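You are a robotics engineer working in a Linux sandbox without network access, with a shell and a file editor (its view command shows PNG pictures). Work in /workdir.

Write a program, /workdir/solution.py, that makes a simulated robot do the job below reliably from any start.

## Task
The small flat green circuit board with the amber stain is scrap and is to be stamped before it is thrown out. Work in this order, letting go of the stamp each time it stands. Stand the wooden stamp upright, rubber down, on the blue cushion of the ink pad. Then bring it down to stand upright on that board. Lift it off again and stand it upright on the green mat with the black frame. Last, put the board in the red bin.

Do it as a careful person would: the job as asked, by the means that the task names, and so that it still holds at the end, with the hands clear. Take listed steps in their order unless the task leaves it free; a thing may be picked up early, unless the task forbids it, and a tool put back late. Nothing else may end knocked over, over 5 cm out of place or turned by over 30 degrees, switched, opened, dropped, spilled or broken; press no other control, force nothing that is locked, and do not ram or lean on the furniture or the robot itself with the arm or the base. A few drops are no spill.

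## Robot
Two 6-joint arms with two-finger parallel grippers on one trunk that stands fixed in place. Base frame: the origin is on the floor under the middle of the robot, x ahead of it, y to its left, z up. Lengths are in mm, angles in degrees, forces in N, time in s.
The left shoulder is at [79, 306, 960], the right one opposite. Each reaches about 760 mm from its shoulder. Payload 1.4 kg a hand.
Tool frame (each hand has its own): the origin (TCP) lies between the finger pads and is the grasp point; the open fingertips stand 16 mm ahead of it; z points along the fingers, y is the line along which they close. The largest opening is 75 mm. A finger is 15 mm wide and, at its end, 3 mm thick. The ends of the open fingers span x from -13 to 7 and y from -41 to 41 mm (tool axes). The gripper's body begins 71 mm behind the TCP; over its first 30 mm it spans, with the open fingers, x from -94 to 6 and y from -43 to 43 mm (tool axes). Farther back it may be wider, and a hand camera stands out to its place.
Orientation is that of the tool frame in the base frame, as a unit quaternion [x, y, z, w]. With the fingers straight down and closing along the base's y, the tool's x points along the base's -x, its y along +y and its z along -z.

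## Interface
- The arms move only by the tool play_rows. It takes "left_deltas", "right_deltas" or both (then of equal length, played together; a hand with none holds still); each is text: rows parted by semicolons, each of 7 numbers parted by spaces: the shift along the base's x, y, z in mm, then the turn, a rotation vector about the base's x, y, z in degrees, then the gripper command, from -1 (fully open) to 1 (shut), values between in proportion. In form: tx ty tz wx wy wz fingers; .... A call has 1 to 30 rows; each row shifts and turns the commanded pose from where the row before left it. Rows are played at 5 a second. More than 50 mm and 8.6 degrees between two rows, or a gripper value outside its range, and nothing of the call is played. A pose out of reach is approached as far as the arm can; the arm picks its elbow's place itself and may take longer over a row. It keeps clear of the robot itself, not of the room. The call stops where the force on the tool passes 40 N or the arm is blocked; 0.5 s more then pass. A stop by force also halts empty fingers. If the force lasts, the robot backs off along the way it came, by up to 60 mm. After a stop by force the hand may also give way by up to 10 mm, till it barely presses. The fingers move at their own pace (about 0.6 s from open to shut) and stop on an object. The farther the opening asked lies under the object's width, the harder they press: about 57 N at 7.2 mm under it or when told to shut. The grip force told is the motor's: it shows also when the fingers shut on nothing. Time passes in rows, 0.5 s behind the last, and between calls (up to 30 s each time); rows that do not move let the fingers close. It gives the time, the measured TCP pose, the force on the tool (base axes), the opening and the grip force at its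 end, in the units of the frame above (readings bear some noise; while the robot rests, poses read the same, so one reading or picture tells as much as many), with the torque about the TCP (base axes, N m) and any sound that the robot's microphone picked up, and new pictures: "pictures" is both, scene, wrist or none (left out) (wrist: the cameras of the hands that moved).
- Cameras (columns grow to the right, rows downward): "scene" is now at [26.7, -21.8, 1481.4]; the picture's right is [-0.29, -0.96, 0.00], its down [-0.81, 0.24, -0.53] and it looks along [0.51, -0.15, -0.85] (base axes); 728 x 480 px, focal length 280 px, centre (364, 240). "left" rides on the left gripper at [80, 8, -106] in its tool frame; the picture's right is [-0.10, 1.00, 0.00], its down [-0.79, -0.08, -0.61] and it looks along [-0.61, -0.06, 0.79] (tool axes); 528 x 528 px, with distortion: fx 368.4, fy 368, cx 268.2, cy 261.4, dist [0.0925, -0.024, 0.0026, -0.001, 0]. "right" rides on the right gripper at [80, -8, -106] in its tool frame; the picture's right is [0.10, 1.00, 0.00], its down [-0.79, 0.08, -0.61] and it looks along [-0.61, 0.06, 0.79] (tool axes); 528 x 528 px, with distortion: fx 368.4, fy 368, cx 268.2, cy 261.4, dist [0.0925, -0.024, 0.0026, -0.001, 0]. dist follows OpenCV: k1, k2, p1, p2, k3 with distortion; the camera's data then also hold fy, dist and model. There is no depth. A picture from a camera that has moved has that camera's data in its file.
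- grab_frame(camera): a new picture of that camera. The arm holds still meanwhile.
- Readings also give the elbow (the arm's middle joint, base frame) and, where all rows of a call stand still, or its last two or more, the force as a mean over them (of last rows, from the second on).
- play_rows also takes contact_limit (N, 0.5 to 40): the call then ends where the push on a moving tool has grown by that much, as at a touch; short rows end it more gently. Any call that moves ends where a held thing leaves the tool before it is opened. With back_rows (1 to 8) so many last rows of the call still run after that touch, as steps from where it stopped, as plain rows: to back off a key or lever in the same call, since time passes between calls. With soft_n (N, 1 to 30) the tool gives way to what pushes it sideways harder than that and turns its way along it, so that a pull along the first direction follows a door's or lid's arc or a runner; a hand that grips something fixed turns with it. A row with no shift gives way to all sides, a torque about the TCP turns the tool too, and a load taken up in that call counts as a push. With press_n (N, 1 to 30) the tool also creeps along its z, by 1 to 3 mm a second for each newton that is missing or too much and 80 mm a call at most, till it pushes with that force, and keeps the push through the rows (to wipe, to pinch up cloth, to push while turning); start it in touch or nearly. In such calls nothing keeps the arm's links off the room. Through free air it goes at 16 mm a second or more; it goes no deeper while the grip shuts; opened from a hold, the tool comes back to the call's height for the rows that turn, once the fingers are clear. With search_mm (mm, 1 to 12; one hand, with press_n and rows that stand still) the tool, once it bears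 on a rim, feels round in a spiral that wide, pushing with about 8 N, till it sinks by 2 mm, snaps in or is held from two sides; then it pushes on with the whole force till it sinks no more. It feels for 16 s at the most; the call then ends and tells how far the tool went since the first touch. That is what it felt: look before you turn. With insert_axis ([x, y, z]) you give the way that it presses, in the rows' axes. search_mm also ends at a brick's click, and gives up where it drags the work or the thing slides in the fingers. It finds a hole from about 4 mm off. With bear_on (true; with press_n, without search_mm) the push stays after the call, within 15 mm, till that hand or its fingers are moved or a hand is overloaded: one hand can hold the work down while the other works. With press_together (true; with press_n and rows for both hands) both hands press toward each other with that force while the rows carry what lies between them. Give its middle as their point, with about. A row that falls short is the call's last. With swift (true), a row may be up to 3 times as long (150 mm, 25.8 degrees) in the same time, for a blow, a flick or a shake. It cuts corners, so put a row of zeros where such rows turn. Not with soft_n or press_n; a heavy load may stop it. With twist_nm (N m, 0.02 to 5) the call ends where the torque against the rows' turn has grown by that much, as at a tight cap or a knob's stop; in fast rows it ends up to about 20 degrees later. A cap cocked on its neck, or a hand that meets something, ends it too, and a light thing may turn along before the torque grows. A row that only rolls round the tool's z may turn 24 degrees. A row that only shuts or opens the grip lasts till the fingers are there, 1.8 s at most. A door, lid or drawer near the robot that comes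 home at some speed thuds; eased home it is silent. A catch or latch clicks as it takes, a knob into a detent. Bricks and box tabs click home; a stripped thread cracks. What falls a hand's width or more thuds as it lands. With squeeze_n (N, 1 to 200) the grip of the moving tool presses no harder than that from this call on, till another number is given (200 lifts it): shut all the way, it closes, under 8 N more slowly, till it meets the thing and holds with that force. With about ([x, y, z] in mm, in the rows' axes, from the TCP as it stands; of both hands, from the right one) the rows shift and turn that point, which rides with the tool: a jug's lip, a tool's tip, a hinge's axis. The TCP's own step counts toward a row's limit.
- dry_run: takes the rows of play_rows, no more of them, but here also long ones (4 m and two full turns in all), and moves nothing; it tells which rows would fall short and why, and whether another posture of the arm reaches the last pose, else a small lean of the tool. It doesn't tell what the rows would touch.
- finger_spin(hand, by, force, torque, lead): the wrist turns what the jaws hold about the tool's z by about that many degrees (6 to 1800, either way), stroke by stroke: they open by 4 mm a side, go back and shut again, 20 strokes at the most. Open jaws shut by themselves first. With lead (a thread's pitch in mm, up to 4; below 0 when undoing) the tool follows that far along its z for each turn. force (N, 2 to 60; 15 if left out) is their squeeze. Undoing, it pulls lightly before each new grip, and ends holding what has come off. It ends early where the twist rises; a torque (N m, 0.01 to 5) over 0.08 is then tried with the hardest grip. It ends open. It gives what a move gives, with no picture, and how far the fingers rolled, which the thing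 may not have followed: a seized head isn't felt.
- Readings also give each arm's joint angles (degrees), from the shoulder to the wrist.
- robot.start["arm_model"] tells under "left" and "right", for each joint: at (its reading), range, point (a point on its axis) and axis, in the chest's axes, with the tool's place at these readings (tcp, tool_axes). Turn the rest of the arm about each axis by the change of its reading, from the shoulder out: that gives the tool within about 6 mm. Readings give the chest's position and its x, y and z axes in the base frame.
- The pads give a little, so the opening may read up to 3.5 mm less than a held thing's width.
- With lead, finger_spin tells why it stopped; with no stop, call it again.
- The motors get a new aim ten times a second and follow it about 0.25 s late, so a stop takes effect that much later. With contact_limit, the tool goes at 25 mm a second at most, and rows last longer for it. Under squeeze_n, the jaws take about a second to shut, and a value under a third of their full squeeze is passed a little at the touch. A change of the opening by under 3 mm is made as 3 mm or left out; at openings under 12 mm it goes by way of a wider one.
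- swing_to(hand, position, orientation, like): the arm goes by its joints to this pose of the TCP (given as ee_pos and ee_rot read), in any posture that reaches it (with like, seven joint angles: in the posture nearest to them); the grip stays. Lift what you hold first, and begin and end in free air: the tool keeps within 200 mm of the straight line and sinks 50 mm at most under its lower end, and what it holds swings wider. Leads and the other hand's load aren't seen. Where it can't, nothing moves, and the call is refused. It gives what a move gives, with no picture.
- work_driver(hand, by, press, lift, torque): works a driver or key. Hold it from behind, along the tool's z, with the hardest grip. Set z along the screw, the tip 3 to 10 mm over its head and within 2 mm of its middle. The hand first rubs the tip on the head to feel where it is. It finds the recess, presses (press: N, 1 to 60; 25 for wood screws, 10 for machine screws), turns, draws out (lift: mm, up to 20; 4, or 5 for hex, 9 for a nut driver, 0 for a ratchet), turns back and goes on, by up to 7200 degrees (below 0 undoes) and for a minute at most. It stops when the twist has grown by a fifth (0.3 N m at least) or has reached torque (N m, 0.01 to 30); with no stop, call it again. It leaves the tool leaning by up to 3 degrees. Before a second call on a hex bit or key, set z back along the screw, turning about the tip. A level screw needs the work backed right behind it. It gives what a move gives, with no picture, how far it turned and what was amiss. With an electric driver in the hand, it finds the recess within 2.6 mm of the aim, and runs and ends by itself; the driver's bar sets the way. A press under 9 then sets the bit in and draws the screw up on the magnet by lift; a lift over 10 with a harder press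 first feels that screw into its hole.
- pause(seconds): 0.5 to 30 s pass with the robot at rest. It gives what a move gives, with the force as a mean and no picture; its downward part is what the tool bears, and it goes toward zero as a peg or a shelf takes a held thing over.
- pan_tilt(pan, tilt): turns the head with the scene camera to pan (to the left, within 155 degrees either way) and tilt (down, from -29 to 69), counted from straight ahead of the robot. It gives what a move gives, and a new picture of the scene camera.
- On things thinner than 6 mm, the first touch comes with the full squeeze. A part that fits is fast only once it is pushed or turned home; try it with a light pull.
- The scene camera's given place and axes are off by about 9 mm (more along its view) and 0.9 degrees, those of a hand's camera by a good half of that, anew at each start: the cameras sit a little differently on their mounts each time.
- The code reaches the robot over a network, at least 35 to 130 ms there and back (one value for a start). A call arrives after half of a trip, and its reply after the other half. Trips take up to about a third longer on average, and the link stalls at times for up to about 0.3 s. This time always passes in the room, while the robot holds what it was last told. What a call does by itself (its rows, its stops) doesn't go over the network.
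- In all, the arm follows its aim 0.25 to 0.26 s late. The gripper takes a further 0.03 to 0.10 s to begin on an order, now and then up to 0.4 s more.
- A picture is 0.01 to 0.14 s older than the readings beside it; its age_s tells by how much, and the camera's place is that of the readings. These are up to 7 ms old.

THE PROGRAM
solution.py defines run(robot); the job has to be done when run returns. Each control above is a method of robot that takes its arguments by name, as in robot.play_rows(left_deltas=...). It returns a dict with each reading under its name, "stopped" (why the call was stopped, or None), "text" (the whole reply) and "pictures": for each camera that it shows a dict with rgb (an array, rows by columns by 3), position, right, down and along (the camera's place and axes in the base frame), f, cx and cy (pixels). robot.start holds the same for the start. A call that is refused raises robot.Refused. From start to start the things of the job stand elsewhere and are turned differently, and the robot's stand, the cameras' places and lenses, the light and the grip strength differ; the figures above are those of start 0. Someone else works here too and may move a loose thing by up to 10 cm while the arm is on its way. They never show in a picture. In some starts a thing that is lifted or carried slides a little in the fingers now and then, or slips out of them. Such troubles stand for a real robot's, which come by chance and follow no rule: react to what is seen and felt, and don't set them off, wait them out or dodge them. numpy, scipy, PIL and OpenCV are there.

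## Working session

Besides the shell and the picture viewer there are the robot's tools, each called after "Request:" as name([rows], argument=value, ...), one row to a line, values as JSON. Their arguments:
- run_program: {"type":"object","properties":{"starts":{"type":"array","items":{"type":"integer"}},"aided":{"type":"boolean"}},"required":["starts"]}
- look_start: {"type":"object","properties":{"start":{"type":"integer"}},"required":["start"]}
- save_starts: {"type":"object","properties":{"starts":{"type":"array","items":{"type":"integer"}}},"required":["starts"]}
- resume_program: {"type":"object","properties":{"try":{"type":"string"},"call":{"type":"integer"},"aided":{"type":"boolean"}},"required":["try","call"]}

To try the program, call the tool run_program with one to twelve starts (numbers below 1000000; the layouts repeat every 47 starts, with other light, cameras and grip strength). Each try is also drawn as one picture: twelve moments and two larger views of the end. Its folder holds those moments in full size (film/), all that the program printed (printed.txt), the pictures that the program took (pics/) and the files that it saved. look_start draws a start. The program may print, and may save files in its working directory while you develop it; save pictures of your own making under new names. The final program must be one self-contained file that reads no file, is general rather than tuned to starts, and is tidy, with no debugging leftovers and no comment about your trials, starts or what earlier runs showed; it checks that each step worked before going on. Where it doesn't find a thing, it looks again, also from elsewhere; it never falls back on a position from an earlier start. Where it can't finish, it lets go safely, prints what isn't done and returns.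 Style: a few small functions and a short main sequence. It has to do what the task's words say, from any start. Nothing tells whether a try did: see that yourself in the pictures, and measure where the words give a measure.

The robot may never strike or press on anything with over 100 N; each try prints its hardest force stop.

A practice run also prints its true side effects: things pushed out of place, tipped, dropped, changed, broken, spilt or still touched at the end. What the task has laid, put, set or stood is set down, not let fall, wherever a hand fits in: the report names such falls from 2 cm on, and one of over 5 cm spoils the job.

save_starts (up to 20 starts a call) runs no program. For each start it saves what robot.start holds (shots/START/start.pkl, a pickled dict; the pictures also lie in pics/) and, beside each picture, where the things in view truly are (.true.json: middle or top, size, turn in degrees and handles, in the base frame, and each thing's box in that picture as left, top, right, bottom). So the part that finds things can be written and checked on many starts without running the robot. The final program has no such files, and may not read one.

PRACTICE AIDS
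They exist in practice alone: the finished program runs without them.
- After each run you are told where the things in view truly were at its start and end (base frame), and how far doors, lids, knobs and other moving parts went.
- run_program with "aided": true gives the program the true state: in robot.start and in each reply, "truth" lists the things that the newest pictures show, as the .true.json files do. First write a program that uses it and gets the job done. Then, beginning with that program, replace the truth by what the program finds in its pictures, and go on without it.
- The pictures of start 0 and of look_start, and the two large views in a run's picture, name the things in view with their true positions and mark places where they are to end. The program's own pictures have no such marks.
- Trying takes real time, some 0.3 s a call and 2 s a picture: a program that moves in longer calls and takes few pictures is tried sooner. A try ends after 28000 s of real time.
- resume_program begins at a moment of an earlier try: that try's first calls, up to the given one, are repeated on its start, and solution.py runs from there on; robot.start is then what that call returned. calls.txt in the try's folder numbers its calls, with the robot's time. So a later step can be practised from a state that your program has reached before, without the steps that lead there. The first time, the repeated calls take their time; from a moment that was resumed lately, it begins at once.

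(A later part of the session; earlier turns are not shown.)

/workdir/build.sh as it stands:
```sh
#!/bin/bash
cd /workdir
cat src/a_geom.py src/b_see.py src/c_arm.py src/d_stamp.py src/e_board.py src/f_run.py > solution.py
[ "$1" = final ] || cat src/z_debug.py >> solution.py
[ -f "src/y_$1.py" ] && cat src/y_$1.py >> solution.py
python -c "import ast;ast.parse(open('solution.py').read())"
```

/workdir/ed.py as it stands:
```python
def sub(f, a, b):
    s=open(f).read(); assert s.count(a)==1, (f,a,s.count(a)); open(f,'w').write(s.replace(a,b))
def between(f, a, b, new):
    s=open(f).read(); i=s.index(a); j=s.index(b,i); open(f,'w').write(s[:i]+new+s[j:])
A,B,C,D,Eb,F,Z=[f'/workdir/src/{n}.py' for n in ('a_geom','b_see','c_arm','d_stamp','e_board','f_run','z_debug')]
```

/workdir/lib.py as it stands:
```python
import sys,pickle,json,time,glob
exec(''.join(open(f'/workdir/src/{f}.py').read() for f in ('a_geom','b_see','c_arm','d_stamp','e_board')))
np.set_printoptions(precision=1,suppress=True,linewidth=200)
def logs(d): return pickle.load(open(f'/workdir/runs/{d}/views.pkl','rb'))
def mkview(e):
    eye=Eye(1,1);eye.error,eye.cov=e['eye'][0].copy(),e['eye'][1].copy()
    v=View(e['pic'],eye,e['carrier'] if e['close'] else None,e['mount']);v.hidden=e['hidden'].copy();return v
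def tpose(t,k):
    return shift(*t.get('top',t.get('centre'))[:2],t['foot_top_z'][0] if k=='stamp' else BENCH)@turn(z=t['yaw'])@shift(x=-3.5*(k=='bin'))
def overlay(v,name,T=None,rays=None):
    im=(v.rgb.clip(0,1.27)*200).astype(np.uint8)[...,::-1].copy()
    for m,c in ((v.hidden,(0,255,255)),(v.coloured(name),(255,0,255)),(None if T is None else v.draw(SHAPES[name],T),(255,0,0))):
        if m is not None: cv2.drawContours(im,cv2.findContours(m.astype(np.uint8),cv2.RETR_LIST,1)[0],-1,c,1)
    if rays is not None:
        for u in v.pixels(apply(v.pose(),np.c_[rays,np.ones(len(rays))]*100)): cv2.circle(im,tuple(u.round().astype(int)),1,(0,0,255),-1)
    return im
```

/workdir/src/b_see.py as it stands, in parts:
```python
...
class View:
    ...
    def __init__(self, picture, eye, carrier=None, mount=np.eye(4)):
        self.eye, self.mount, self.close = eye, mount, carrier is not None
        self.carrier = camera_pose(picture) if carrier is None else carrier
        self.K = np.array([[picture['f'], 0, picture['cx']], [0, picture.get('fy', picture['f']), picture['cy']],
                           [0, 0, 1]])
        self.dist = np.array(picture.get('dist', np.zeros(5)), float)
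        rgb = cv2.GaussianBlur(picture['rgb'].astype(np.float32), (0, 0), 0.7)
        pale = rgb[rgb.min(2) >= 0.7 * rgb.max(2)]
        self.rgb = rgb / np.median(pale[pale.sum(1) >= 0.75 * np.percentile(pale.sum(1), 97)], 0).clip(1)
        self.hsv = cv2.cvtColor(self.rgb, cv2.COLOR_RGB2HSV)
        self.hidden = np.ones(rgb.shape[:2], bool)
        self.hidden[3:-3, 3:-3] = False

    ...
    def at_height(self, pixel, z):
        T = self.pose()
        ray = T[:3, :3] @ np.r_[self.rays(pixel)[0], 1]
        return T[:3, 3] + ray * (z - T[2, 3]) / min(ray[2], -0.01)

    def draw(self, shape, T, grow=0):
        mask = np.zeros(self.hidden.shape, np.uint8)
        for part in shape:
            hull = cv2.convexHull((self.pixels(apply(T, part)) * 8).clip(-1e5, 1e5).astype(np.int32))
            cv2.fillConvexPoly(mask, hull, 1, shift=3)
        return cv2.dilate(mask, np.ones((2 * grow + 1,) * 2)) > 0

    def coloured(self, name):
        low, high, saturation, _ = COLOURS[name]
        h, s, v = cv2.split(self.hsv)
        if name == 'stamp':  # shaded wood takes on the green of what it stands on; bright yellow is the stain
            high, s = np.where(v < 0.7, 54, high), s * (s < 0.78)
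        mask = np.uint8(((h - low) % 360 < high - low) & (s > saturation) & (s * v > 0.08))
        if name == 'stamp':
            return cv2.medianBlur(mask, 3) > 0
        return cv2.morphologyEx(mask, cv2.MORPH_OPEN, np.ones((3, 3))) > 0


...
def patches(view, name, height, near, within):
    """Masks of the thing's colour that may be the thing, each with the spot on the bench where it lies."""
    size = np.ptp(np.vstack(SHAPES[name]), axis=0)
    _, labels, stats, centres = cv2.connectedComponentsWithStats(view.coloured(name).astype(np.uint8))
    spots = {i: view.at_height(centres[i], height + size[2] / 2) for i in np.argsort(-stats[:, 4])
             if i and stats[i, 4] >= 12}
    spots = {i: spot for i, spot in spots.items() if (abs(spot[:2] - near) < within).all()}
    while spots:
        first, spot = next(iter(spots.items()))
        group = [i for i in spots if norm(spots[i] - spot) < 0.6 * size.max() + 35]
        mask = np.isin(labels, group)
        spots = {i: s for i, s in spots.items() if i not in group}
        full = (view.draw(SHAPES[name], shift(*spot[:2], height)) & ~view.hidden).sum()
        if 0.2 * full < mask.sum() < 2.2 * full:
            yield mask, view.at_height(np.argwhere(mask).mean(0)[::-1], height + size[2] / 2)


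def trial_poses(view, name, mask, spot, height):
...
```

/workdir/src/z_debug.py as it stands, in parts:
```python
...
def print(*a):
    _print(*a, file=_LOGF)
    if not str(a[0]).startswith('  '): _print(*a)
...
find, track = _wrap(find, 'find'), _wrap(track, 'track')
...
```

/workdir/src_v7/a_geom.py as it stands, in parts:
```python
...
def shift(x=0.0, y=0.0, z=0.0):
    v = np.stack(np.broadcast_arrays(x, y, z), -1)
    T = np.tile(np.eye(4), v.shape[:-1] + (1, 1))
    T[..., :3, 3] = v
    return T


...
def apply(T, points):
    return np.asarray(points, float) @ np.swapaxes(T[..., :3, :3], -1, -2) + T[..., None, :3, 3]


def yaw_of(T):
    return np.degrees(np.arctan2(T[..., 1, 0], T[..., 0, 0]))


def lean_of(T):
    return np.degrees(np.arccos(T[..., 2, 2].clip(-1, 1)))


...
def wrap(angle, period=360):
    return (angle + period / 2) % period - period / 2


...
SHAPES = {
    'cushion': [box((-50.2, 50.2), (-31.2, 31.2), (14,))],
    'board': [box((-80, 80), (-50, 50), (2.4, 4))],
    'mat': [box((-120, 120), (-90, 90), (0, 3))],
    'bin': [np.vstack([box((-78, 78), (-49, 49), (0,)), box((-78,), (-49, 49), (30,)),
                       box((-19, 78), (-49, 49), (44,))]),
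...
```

Request:
resume_program(try="040_start135", call=207, aided=true)

```text
start 135: the program ran to its end; ended at 301 s after 10 calls; force stops 0; side effects: none; picture: runs/043_start135/film.png
truly, at the start (base frame, mm): rubber stamp middle [389.0, 230.0, 924.0], turned -98.0 degrees; ink pad top [424.0, 42.0, 899.0], turned 20.0 degrees; freshly soldered board middle [512.0, -122.0, 887.0], turned -7.0 degrees; cleaning jig middle [690.0, -200.0, 889.0], turned -90.0 degrees; red reject bin top [422.0, -318.0, 888.0], turned 128.0 degrees; red reject bin middle [421.0, -317.0, 907.0], turned 128.0 degrees; ink pad middle [412.0, 76.0, 893.0], turned 20.0 degrees; route card middle [620.0, 250.0, 886.0], turned -90.0 degrees; antistatic brush middle [640.0, 119.0, 902.0], turned -80.0 degrees; hexagon socket middle [655.0, -531.0, 916.0], turned to 0.0 degrees (shut 0.0, open 360.0); driver spindle middle [655.0, -555.0, 916.0], slid to -0.0 (shut 0.0, open 8.0); grey screw dish middle [660.0, -430.0, 892.0], turned -90.0 degrees
truly, at the end (base frame, mm): rubber stamp middle [695.0, -200.0, 927.0], turned -179.0 degrees; ink pad top [424.0, 42.0, 899.0], turned 20.0 degrees; freshly soldered board middle [430.0, -310.0, 925.0], turned -49.0 degrees; cleaning jig middle [690.0, -200.0, 889.0], turned -90.0 degrees; red reject bin middle [434.0, -310.0, 907.0], turned 130.0 degrees; ink pad middle [412.0, 76.0, 893.0], turned 20.0 degrees; steel screw middle [658.0, -409.0, 891.0], turned -29.0 degrees; grey screw dish middle [660.0, -430.0, 892.0], turned -90.0 degrees; steel screw middle [657.0, -445.0, 891.0], turned -17.0 degrees; steel screw middle [680.0, -409.0, 891.0], turned -5.0 degrees; steel screw middle [679.0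, -446.0, 891.0], turned 7.0 degrees; hexagon socket middle [655.0, -531.0, 916.0], turned to 0.0 degrees (shut 0.0, open 360.0)
truly, parts that move: hexagon socket turns from 0 (shut) to 360 (open) degrees: 0 at the start, 0 to 0 on the way, 0 at the end; driver spindle slides from 0 (shut) to 8 (open) mm: -0 at the start, -0 to -0 on the way, -0 at the end; feed rate dial turns from -45 (shut) to 45 (open) degrees: -45 at the start, -45 to -45 on the way, -45 at the end; bowl feeder switch turns from -12 (shut) to 12 (open) degrees: -12 at the start, -12 to -12 on the way, -12 at the end; conveyor main switch turns from -45 (shut) to 45 (open) degrees: 45 at the start, 45 to 45 on the way, 45 at the end; green send button slides from 0 (shut) to 4 (open) mm: -0 at the start, -0 to -0 on the way, -0 at the end
[354.8, -285.0, 953.2] [36.2, 26.1, 0.0, 116.9, 60.8, 168.8, 7.3] [-1.0, -4.6, 1.5] []
[351.0, -278.2, 953.3] [37.7, 27.8, 0.0, 114.9, 67.0, 168.0, 13.5] [-1.9, -4.6, 1.4] []
[347.5, -271.3, 955.4] [39.1, 29.3, 0.0, 112.9, 72.9, 167.3, 19.0] [-1.2, -6.6, 1.6] []
[343.8, -264.7, 956.2] [40.5, 30.6, 0.0, 111.4, 77.4, 166.4, 23.5] [-2.1, -4.0, 1.0] []
[338.8, -257.6, 956.8] [42.1, 32.0, 0.0, 109.9, 82.2, 165.3, 28.5] [-1.3, -0.4, -0.3] []
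[335.0, -250.6, 958.6] [43.5, 33.0, 0.0, 108.6, 85.9, 164.2, 32.0] [-1.8, -6.2, 0.7] []
[332.7, -245.6, 958.2] [44.6, 33.5, 0.0, 107.9, 87.3, 163.5, 33.8] [-0.5, -4.3, 0.7] []
[332.7, -245.6, 958.2] [44.6, 33.5, 0.0, 107.9, 87.3, 163.5, 33.8] [-0.8, -3.7, 0.6] ['right hand out of reach, approached as far as the arm can: row 1 (row 1: joint 4 at its end (1 is at the shoulder); short by 10.0 mm and 0.0 degrees)']
[331.7, -242.3, 957.4] [45.2, 33.4, 0.0, 108.0, 86.9, 163.2, 32.9] [1.6, 1.6, -0.8] ['right hand out of reach, approached as far as the arm can: row 1 (row 1: joint 4 at its end (1 is at the shoulder); short by 5.0 mm and 0.0 degrees)']
[330.0, -241.0, 957.3] [45.6, 33.5, 0.0, 108.0, 87.3, 162.9, 33.4] [-0.1, -1.3, -0.3] ['right hand out of reach, approached as far as the arm can: row 1 (row 1: joint 4 at its end (1 is at the shoulder); short by 6.0 mm and 0.0 degrees)']
```

```bash
cd /workdir; ./build.sh
```

```text
(no output)
```

```bash
cd /workdir; cat > t_tmp.py <<'E'
from lib import *
L=logs('040_start130');ims=[]
for e in L:
    if not e['close'] and e['kind']=='find':
        t=e['truth'][e['name']];T=e['T']
        print(e['n'],e['name'],None if T is None else np.r_[T[:2,3]-t.get('top',t.get('centre'))[:2],wrap(yaw_of(T)-t['yaw'],180)],end='; ' if e['name']!='bin' else '\n')
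        if e['n']==135 and e['name'] in('mat','board','stamp'):
            v=mkview(e);ims.append(cv2.resize(overlay(v,e['name'],T)[140:290,320:470],None,fx=3,fy=3,interpolation=cv2.INTER_NEAREST))
            raw=e['pic']['rgb']
ims.append(cv2.resize(raw[140:290,320:470,::-1],None,fx=3,fy=3,interpolation=cv2.INTER_NEAREST))
cv2.imwrite('/tmp/m.png',np.hstack(ims))
print();print(raw[164:192:2,393]);print(v.hsv[164:192:2,393].round(2).tolist())
E
python3 t_tmp.py
```

```text
5 stamp [-9.3  7.4 -1.7]; 5 cushion [-5.9 10.7  0.4]; 5 board [-6.  17.4  0.5]; 5 mat [-53.3  -6.6  89.9]; 5 bin [-10.8  19.3   1.8]
17 stamp [-9.1  7.6 -1.4]; 17 cushion [-6.  10.7  0.4]; 17 board [-6.  17.5  0.4]; 17 mat [-53.3  -6.6  90. ]; 17 bin [-10.6  19.    1.5]
18 stamp [ -2.8 -12.   -1.4]; 18 cushion [ 0.3 -8.9  0.4]; 18 board [ 0.4 -2.   0.4]; 18 mat [-46.9 -26.1  90. ]; 18 bin [-4.2 -0.5  1.6]
55 stamp [ 8.  -5.1  0.4]; 55 cushion [ 0.3 -8.9 -0.5]; 55 board [ 0.4 -2.   0.4]; 55 mat [-46.2  23.   89.7]; 55 bin [-4.3 -0.4  1.6]
56 stamp [ 8.3 -5.   0.5]; 56 cushion [ 0.3 -8.9 -0.5]; 56 board [ 0.4 -2.   0.4]; 56 mat [-46.2  23.   89.7]; 56 bin [-4.3 -0.5  1.6]
105 stamp [ 1.5 -5.9  0.7]; 105 cushion [-0.5 -9.  -0.2]; 105 board [ 0.5 -2.2  0.2]; 105 mat [-16.5  -1.8  -1.9]; 105 bin [-4.1 -0.7  1.5]
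106 stamp None; 106 cushion [-0.5 -9.  -0.2]; 106 board [ 0.5 -2.2  0.3]; 106 mat [-16.5  -1.8  -1.9]; 106 bin [-4.1 -0.7  1.5]
107 stamp [-1.8 -4.2 -2.6]; 135 stamp None; 135 cushion [-0.6 -9.1 -0.2]; 135 board [ 0.2 -2.2  0.3]; 135 mat [-47.   22.8  89.8]; 135 bin [-4.9 -0.8  2.1]
136 stamp None; 137 stamp None; 138 stamp None; 139 stamp [ 0.2 -3.  -0.8]; 141 stamp None; 141 cushion [-0.5 -8.7 -0.1]; 141 board [ 0.5 -1.8  0.5]; 141 mat [-46.7  23.2  89.3]; 141 bin [-4.2 -0.4  2.1]
225 stamp [-5.7 -3.8 -1.3]; 225 cushion [-0.4 -8.8 -0.2]; 225 board [ 35.1 -15.8 -10.6]; 225 mat [-5.6 -5.7 -0.2]; 225 bin [-3.  -1.2  0.2]

[[255 255 244]
 [255 232 185]
 [253 220 163]
 [246 221 196]
 [132 116 134]
 [190 155 119]
 [157 123  82]
 [157 127  89]
 [156 121  81]
 [157 119  79]
 [136  95  52]
 [218 185 149]
 [  0   1   0]
 [ 30  60  73]]
[[45.310001373291016, 0.07000000029802322, 0.9900000095367432], [38.7599983215332, 0.27000001072883606, 0.9900000095367432], [37.4900016784668, 0.3400000035762787, 1.0], [28.31999969482422, 0.20999999344348907, 0.8899999856948853], [328.7900085449219, 0.12999999523162842, 0.5600000023841858], [29.469999313354492, 0.36000001430511475, 0.7099999785423279], [33.20000076293945, 0.46000000834465027, 0.6299999952316284], [34.08000183105469, 0.41999998688697815, 0.6000000238418579], [32.630001068115234, 0.4699999988079071, 0.6000000238418579], [31.049999237060547, 0.5, 0.6100000143051147], [30.670000076293945, 0.47999998927116394, 0.6800000071525574], [31.079999923706055, 0.3199999928474426, 0.800000011920929], [67.16000366210938, 0.05000000074505806, 0.28999999165534973], [194.2899932861328, 0.3799999952316284, 0.4099999964237213]]
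```

View /tmp/m.png

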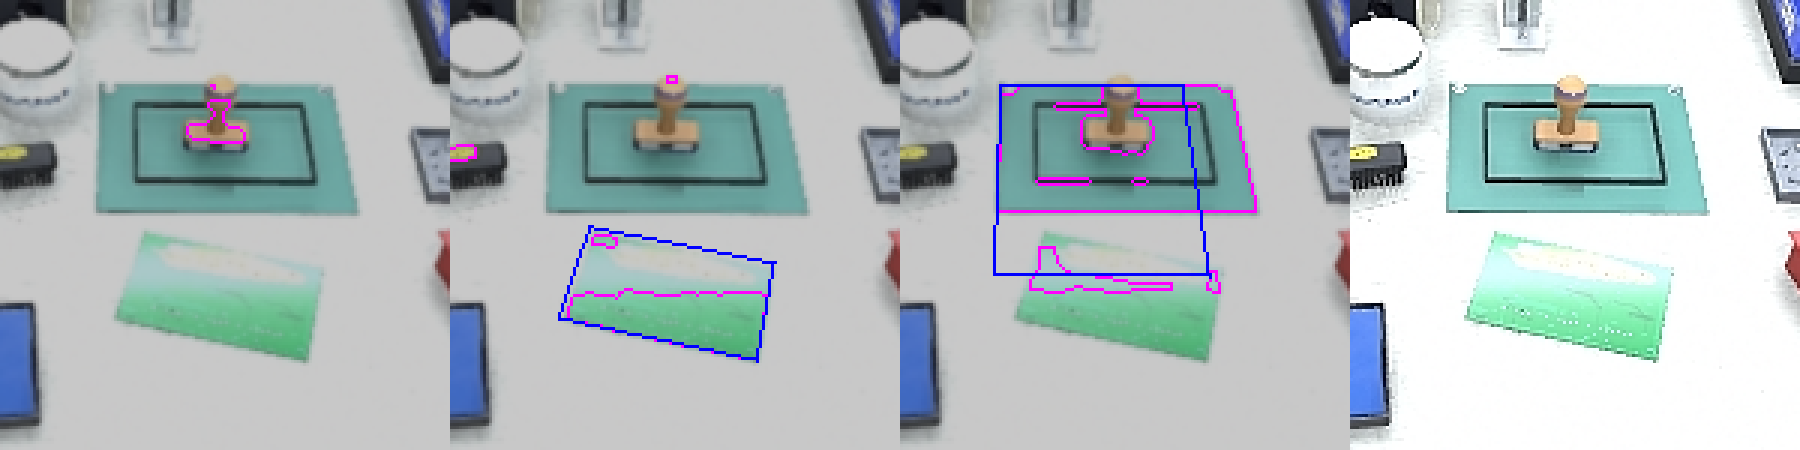

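```bash
cd /workdir; cat t_head.py; cat t_scene.py; ls shots | wc -l; cat > t_tmp.py <<'E'
from lib import *
for d in sorted(glob.glob('runs/03[2-9]*')+glob.glob('runs/040*')):
    try:L=logs(d[5:])
    except Exception: continue
    e=L[0];r=e['pic']['rgb'][150:330,200:560]
    bad=[]
    for e in L:
        if not e['close'] and e['kind']=='find':
            t=e['truth'][e['name']];T=e['T']
            if T is None: bad.append((e['n'],e['name'][0],'-'))
            elif t and e['name'] in('mat','cushion') and (abs(wrap(yaw_of(T)-t['yaw'],180))>5): bad.append((e['n'],e['name'][0],'yaw'))
    c=(r[...,0]>250).mean()
    bad=[b for b in bad if b[1] in 'smc']
    if bad or c>.3: print(d[5:],round(c,2),bad)
E
python3 t_tmp.py
```

```text
from lib import *
R=[]
up=lambda T:shift(*T[:3,3])@turn(z=yaw_of(T))
for d in sorted(glob.glob('runs/025*')+glob.glob('runs/03[234]*'))[int(sys.argv[1])::2]:
    L=[e for e in logs(d[5:]) if not e['close']];last=0
    for e in L:
        if e['name']=='stamp' and e['kind']=='track' and e['n']>last+1 and e['truth']['stamp']['tilt']==0:
            last=e['n'];t=e['truth']['stamp'];z=t['foot_top_z'][0]
            on={899:'cushion',890:'board',889:'board'}.get(z)
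            ref=[x for x in L if x['n']==e['n'] and x['name']==on and x['T'] is not None]
            if not ref or distance(ref[0]['T'],tpose(t,'stamp'))>60: continue
            off=(ref[0]['T']-tpose(e['truth'][on],on))[:2,3];row=[z]
            for g,sp in ((e['args'][0],(30,30,2,3,3,20)),(up(e['args'][0]),(30,30,2,.5,.5,20)),(shift(*e['args'][0][:2,3],z)@turn(z=yaw_of(e['args'][0])),(30,30,.5,.5,.5,20))):
                T=track(mkview(e),'stamp',g,sp)
                row+=[np.nan]*4 if T is None else [*(T[:2,3]-off-t['centre'][:2]),wrap(yaw_of(T)-t['yaw'],180),lean_of(T)]
            R.append(row)
np.save(f'/tmp/ih{sys.argv[1]}.npy',R)
import sys,pickle,json,time
exec(open('src/a_geom.py').read()+open('src/b_see.py').read())
np.set_printoptions(precision=1,suppress=True,linewidth=200)
NM={'mat':'cleaning jig','board':'freshly soldered board','cushion':'ink pad','bin':'red reject bin','stamp':'rubber stamp'}
E={k:[] for k in NM};t0=time.time()
for i in range(60):
    s=pickle.load(open(f'shots/{i}/start.pkl','rb'));T=json.load(open(f'shots/{i}/pics/000_scene.true.json'))['things']
    v=View(s['pictures']['scene'],Eye(.6,7))
    for k,n in NM.items():
        t=[t for t in T if t['name']==n and ('top' in t)==(k=='cushion')][0]
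        P=find(v,k)
        if P is None: print(i,k,'none',np.array(v.last));continue
        c=apply(P,[[3.5 if k=='bin' else 0,0,0]])[0]
        e=np.r_[c[:2]-t.get('top',t.get('centre'))[:2],wrap(yaw_of(P)-t['yaw'],360 if k=='bin' else 180),lean_of(P),v.last*100]
        if abs(e[:2]).max()>30 or abs(e[2])>10 or e[3]>10: print(i,k,e)
        else: E[k].append(e)
for k,e in E.items(): e=np.array(e);print(k,len(e),'mean',e.mean(0),'sd',e.std(0),'min',e.min(0),'max',e.max(0))
print(time.time()-t0)
60
032_start38 0.48 []
035_start102 0.34 []
035_start104 0.39 []
036_start116 0.43 []
040_start130 0.54 [(5, 'm', 'yaw'), (17, 'm', 'yaw'), (18, 'm', 'yaw'), (55, 'm', 'yaw'), (56, 'm', 'yaw'), (106, 's', '-'), (135, 's', '-'), (135, 'm', 'yaw'), (136, 's', '-'), (137, 's', '-'), (138, 's', '-'), (141, 's', '-'), (141, 'm', 'yaw')]
```

```bash
cd /workdir; cp -r src src_v8; python3 - <<'E'
from ed import *
sub(B,"""        mask = np.isin(labels, group)
        spots = {i: s for i, s in spots.items() if i not in group}
        full = (view.draw(SHAPES[name], shift(*spot[:2], height)) & ~view.hidden).sum()
        if 0.2 * full < mask.sum() < 2.2 * full:
            yield mask, view.at_height(np.argwhere(mask).mean(0)[::-1], height + size[2] / 2)
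""","""        spots = {i: s for i, s in spots.items() if i not in group}
        full = (view.draw(SHAPES[name], shift(*spot[:2], height)) & ~view.hidden).sum()
        for mask in (np.isin(labels, group), labels == first)[:len(group)]:  # the smaller ones may not belong
            if 0.2 * full < mask.sum() < 2.2 * full:
                yield mask, view.at_height(np.argwhere(mask).mean(0)[::-1], height + size[2] / 2)
""")
sub(B,"""        self.hsv = cv2.cvtColor(self.rgb, cv2.COLOR_RGB2HSV)
""","""        self.hsv, self.burnt = cv2.cvtColor(self.rgb, cv2.COLOR_RGB2HSV), rgb[..., 0] > 245
""")
sub(B,"""        if name == 'stamp':  # shaded wood takes on the green of what it stands on; bright yellow is the stain
            high, s = np.where(v < 0.7, 54, high), s * (s < 0.78)
""","""        if name == 'stamp':  # wood looks yellower where it is shaded or overexposed; strong yellow is the stain
            high, s = np.select([v < 0.7, self.burnt & (s < 0.4)], [54, 43], high), s * (s < 0.78)
""")
E
cat > t_find.py <<'E'
from lib import *
import lib
_o=overlap;ov=[]
def overlap(*a):
    r=_o(*a);ov.append(r);return r
ds=sorted(glob.glob('runs/03[5689]*')+glob.glob('runs/040*')+glob.glob('runs/032_start38'))[int(sys.argv[1])::2];n=0;t0=time.time()
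for d in ds:
    try:L=logs(d[5:])
    except Exception: continue
    last={}
    for e in L:
        if e['kind']!='find':continue
        k=e['name'];t=e['truth'][k]
        key=(k,e['close'] and e['n'],str(t),str(e['truth']['stamp']) if k in('board','mat','cushion') else '',e['T'] is None and e['n'])
        if key in last: continue
        last[key]=1;n+=1
        T=find(mkview(e),k,*e['args'])
        def c(T):
            if T is None: return None
            p=apply(T,[[3.5*(k=='bin'),0,39*(k=='stamp')]])[0]
            return np.r_[p[:2]-t.get('top',t.get('centre'))[:2],wrap(yaw_of(T)-t['yaw'],360 if k=='bin' else 180),lean_of(T)]
        if (T is None)!=(e['T'] is None) or T is not None and abs(c(T)-c(e['T'])).max()>1.5: print(d[5:],e['n'],k,'hand' if e['close'] else 'head','old',c(e['T']),'new',c(T),flush=True)
print(n,time.time()-t0)
E
(python3 t_find.py 0 > /tmp/a0 2>&1 & python3 t_find.py 1 > /tmp/a1 2>&1; wait); cat /tmp/a0 /tmp/a1
```

```text
035_start106 92 stamp head old [ 0.3  3.9 -3.6  1.4] new [-0.8  3.8 -1.   1.1]
717 364.1496069431305
036_start117 63 board hand old [ 8.2  0.4 -1.9  0.1] new [-0.4  1.2 -1.9  0. ]
040_start130 5 mat head old [-53.3  -6.6  89.9   0. ] new [-12.3  21.8  -0.3   0.1]
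040_start130 55 mat head old [-46.2  23.   89.7   0. ] new [-6.1  2.2 -0.3  0.1]
040_start130 105 mat head old [-16.5  -1.8  -1.9   0. ] new [-6.2  2.2 -0.3  0.1]
040_start130 106 stamp head old None new [ 3.1 -5.9 -0.2  0.6]
040_start130 135 stamp head old None new [-5.7 -4.3 -1.4  1.1]
040_start130 135 mat head old [-47.   22.8  89.8   0. ] new [-6.1 -6.1 -0.4  0.1]
040_start130 136 stamp head old None new [-11.6  -1.7   0.2   1.2]
040_start130 137 stamp head old None new [ 4.7 -7.5 -1.1  1.3]
040_start130 138 stamp head old None new [-8.8 -5.4  0.9  1.3]
040_start130 141 stamp head old None new [-5.3 -4.  -2.1  1.1]
687 348.7959396839142
```

Request:
save_starts(starts=[1000,1001,1002,1003,1004,1005,1006,1007,1008,1009,1010,1011,1012,1013,1014,1015,1016,1017,1018,1019])

```text
shots/1000: start.pkl, pics/000_scene.true.json, pics/000_right.true.json, pics/000_left.true.json
shots/1001: start.pkl, pics/000_scene.true.json, pics/000_right.true.json, pics/000_left.true.json
shots/1002: start.pkl, pics/000_scene.true.json, pics/000_right.true.json, pics/000_left.true.json
shots/1003: start.pkl, pics/000_scene.true.json, pics/000_right.true.json, pics/000_left.true.json
shots/1004: start.pkl, pics/000_scene.true.json, pics/000_right.true.json, pics/000_left.true.json
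shots/1005: start.pkl, pics/000_scene.true.json, pics/000_right.true.json, pics/000_left.true.json
shots/1006: start.pkl, pics/000_scene.true.json, pics/000_right.true.json, pics/000_left.true.json
shots/1007: start.pkl, pics/000_scene.true.json, pics/000_right.true.json, pics/000_left.true.json
shots/1008: start.pkl, pics/000_scene.true.json, pics/000_right.true.json, pics/000_left.true.json
shots/1009: start.pkl, pics/000_scene.true.json, pics/000_right.true.json, pics/000_left.true.json
shots/1010: start.pkl, pics/000_scene.true.json, pics/000_right.true.json, pics/000_left.true.json
shots/1011: start.pkl, pics/000_scene.true.json, pics/000_right.true.json, pics/000_left.true.json
shots/1012: start.pkl, pics/000_scene.true.json, pics/000_right.true.json, pics/000_left.true.json
shots/1013: start.pkl, pics/000_scene.true.json, pics/000_right.true.json, pics/000_left.true.json
shots/1014: start.pkl, pics/000_scene.true.json, pics/000_right.true.json, pics/000_left.true.json
shots/1015: start.pkl, pics/000_scene.true.json, pics/000_right.true.json, pics/000_left.true.json
shots/1016: start.pkl, pics/000_scene.true.json, pics/000_right.true.json, pics/000_left.true.json
shots/1017: start.pkl, pics/000_scene.true.json, pics/000_right.true.json, pics/000_left.true.json
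shots/1018: start.pkl, pics/000_scene.true.json, pics/000_right.true.json, pics/000_left.true.json
shots/1019: start.pkl, pics/000_scene.true.json, pics/000_right.true.json, pics/000_left.true.json
```

Request:
save_starts(starts=[1020,1021,1022,1023,1024,1025,1026,1027,1028,1029,1030,1031,1032,1033,1034,1035,1036,1037,1038,1039])

```text
shots/1020: start.pkl, pics/000_scene.true.json, pics/000_right.true.json, pics/000_left.true.json
shots/1021: start.pkl, pics/000_scene.true.json, pics/000_right.true.json, pics/000_left.true.json
shots/1022: start.pkl, pics/000_scene.true.json, pics/000_right.true.json, pics/000_left.true.json
shots/1023: start.pkl, pics/000_scene.true.json, pics/000_right.true.json, pics/000_left.true.json
shots/1024: start.pkl, pics/000_scene.true.json, pics/000_right.true.json, pics/000_left.true.json
shots/1025: start.pkl, pics/000_scene.true.json, pics/000_right.true.json, pics/000_left.true.json
shots/1026: start.pkl, pics/000_scene.true.json, pics/000_right.true.json, pics/000_left.true.json
shots/1027: start.pkl, pics/000_scene.true.json, pics/000_right.true.json, pics/000_left.true.json
shots/1028: start.pkl, pics/000_scene.true.json, pics/000_right.true.json, pics/000_left.true.json
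shots/1029: start.pkl, pics/000_scene.true.json, pics/000_right.true.json, pics/000_left.true.json
shots/1030: start.pkl, pics/000_scene.true.json, pics/000_right.true.json, pics/000_left.true.json
shots/1031: start.pkl, pics/000_scene.true.json, pics/000_right.true.json, pics/000_left.true.json
shots/1032: start.pkl, pics/000_scene.true.json, pics/000_right.true.json, pics/000_left.true.json
shots/1033: start.pkl, pics/000_scene.true.json, pics/000_right.true.json, pics/000_left.true.json
shots/1034: start.pkl, pics/000_scene.true.json, pics/000_right.true.json, pics/000_left.true.json
shots/1035: start.pkl, pics/000_scene.true.json, pics/000_right.true.json, pics/000_left.true.json
shots/1036: start.pkl, pics/000_scene.true.json, pics/000_right.true.json, pics/000_left.true.json
shots/1037: start.pkl, pics/000_scene.true.json, pics/000_right.true.json, pics/000_left.true.json
shots/1038: start.pkl, pics/000_scene.true.json, pics/000_right.true.json, pics/000_left.true.json
shots/1039: start.pkl, pics/000_scene.true.json, pics/000_right.true.json, pics/000_left.true.json
```

Request:
save_starts(starts=[1040,1041,1042,1043,1044,1045,1046,1047,1048,1049,1050,1051,1052,1053,1054,1055,1056,1057,1058,1059])

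```text
shots/1040: start.pkl, pics/000_scene.true.json, pics/000_right.true.json, pics/000_left.true.json
shots/1041: start.pkl, pics/000_scene.true.json, pics/000_right.true.json, pics/000_left.true.json
shots/1042: start.pkl, pics/000_scene.true.json, pics/000_right.true.json, pics/000_left.true.json
shots/1043: start.pkl, pics/000_scene.true.json, pics/000_right.true.json, pics/000_left.true.json
shots/1044: start.pkl, pics/000_scene.true.json, pics/000_right.true.json, pics/000_left.true.json
shots/1045: start.pkl, pics/000_scene.true.json, pics/000_right.true.json, pics/000_left.true.json
shots/1046: start.pkl, pics/000_scene.true.json, pics/000_right.true.json, pics/000_left.true.json
shots/1047: start.pkl, pics/000_scene.true.json, pics/000_right.true.json, pics/000_left.true.json
shots/1048: start.pkl, pics/000_scene.true.json, pics/000_right.true.json, pics/000_left.true.json
shots/1049: start.pkl, pics/000_scene.true.json, pics/000_right.true.json, pics/000_left.true.json
shots/1050: start.pkl, pics/000_scene.true.json, pics/000_right.true.json, pics/000_left.true.json
shots/1051: start.pkl, pics/000_scene.true.json, pics/000_right.true.json, pics/000_left.true.json
shots/1052: start.pkl, pics/000_scene.true.json, pics/000_right.true.json, pics/000_left.true.json
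shots/1053: start.pkl, pics/000_scene.true.json, pics/000_right.true.json, pics/000_left.true.json
shots/1054: start.pkl, pics/000_scene.true.json, pics/000_right.true.json, pics/000_left.true.json
shots/1055: start.pkl, pics/000_scene.true.json, pics/000_right.true.json, pics/000_left.true.json
shots/1056: start.pkl, pics/000_scene.true.json, pics/000_right.true.json, pics/000_left.true.json
shots/1057: start.pkl, pics/000_scene.true.json, pics/000_right.true.json, pics/000_left.true.json
shots/1058: start.pkl, pics/000_scene.true.json, pics/000_right.true.json, pics/000_left.true.json
shots/1059: start.pkl, pics/000_scene.true.json, pics/000_right.true.json, pics/000_left.true.json
```

Request:
save_starts(starts=[1060,1061,1062,1063,1064,1065,1066,1067,1068,1069,1070,1071,1072,1073,1074,1075,1076,1077,1078,1079])

```text
shots/1060: start.pkl, pics/000_scene.true.json, pics/000_right.true.json, pics/000_left.true.json
shots/1061: start.pkl, pics/000_scene.true.json, pics/000_right.true.json, pics/000_left.true.json
shots/1062: start.pkl, pics/000_scene.true.json, pics/000_right.true.json, pics/000_left.true.json
shots/1063: start.pkl, pics/000_scene.true.json, pics/000_right.true.json, pics/000_left.true.json
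shots/1064: start.pkl, pics/000_scene.true.json, pics/000_right.true.json, pics/000_left.true.json
shots/1065: start.pkl, pics/000_scene.true.json, pics/000_right.true.json, pics/000_left.true.json
shots/1066: start.pkl, pics/000_scene.true.json, pics/000_right.true.json, pics/000_left.true.json
shots/1067: start.pkl, pics/000_scene.true.json, pics/000_right.true.json, pics/000_left.true.json
shots/1068: start.pkl, pics/000_scene.true.json, pics/000_right.true.json, pics/000_left.true.json
shots/1069: start.pkl, pics/000_scene.true.json, pics/000_right.true.json, pics/000_left.true.json
shots/1070: start.pkl, pics/000_scene.true.json, pics/000_right.true.json, pics/000_left.true.json
shots/1071: start.pkl, pics/000_scene.true.json, pics/000_right.true.json, pics/000_left.true.json
shots/1072: start.pkl, pics/000_scene.true.json, pics/000_right.true.json, pics/000_left.true.json
shots/1073: start.pkl, pics/000_scene.true.json, pics/000_right.true.json, pics/000_left.true.json
shots/1074: start.pkl, pics/000_scene.true.json, pics/000_right.true.json, pics/000_left.true.json
shots/1075: start.pkl, pics/000_scene.true.json, pics/000_right.true.json, pics/000_left.true.json
shots/1076: start.pkl, pics/000_scene.true.json, pics/000_right.true.json, pics/000_left.true.json
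shots/1077: start.pkl, pics/000_scene.true.json, pics/000_right.true.json, pics/000_left.true.json
shots/1078: start.pkl, pics/000_scene.true.json, pics/000_right.true.json, pics/000_left.true.json
shots/1079: start.pkl, pics/000_scene.true.json, pics/000_right.true.json, pics/000_left.true.json
```

Request:
save_starts(starts=[1080,1081,1082,1083,1084,1085,1086,1087,1088,1089,1090,1091,1092,1093,1094,1095,1096,1097,1098,1099])

```text
shots/1080: start.pkl, pics/000_scene.true.json, pics/000_right.true.json, pics/000_left.true.json
shots/1081: start.pkl, pics/000_scene.true.json, pics/000_right.true.json, pics/000_left.true.json
shots/1082: start.pkl, pics/000_scene.true.json, pics/000_right.true.json, pics/000_left.true.json
shots/1083: start.pkl, pics/000_scene.true.json, pics/000_right.true.json, pics/000_left.true.json
shots/1084: start.pkl, pics/000_scene.true.json, pics/000_right.true.json, pics/000_left.true.json
shots/1085: start.pkl, pics/000_scene.true.json, pics/000_right.true.json, pics/000_left.true.json
shots/1086: start.pkl, pics/000_scene.true.json, pics/000_right.true.json, pics/000_left.true.json
shots/1087: start.pkl, pics/000_scene.true.json, pics/000_right.true.json, pics/000_left.true.json
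shots/1088: start.pkl, pics/000_scene.true.json, pics/000_right.true.json, pics/000_left.true.json
shots/1089: start.pkl, pics/000_scene.true.json, pics/000_right.true.json, pics/000_left.true.json
shots/1090: start.pkl, pics/000_scene.true.json, pics/000_right.true.json, pics/000_left.true.json
shots/1091: start.pkl, pics/000_scene.true.json, pics/000_right.true.json, pics/000_left.true.json
shots/1092: start.pkl, pics/000_scene.true.json, pics/000_right.true.json, pics/000_left.true.json
shots/1093: start.pkl, pics/000_scene.true.json, pics/000_right.true.json, pics/000_left.true.json
shots/1094: start.pkl, pics/000_scene.true.json, pics/000_right.true.json, pics/000_left.true.json
shots/1095: start.pkl, pics/000_scene.true.json, pics/000_right.true.json, pics/000_left.true.json
shots/1096: start.pkl, pics/000_scene.true.json, pics/000_right.true.json, pics/000_left.true.json
shots/1097: start.pkl, pics/000_scene.true.json, pics/000_right.true.json, pics/000_left.true.json
shots/1098: start.pkl, pics/000_scene.true.json, pics/000_right.true.json, pics/000_left.true.json
shots/1099: start.pkl, pics/000_scene.true.json, pics/000_right.true.json, pics/000_left.true.json
```

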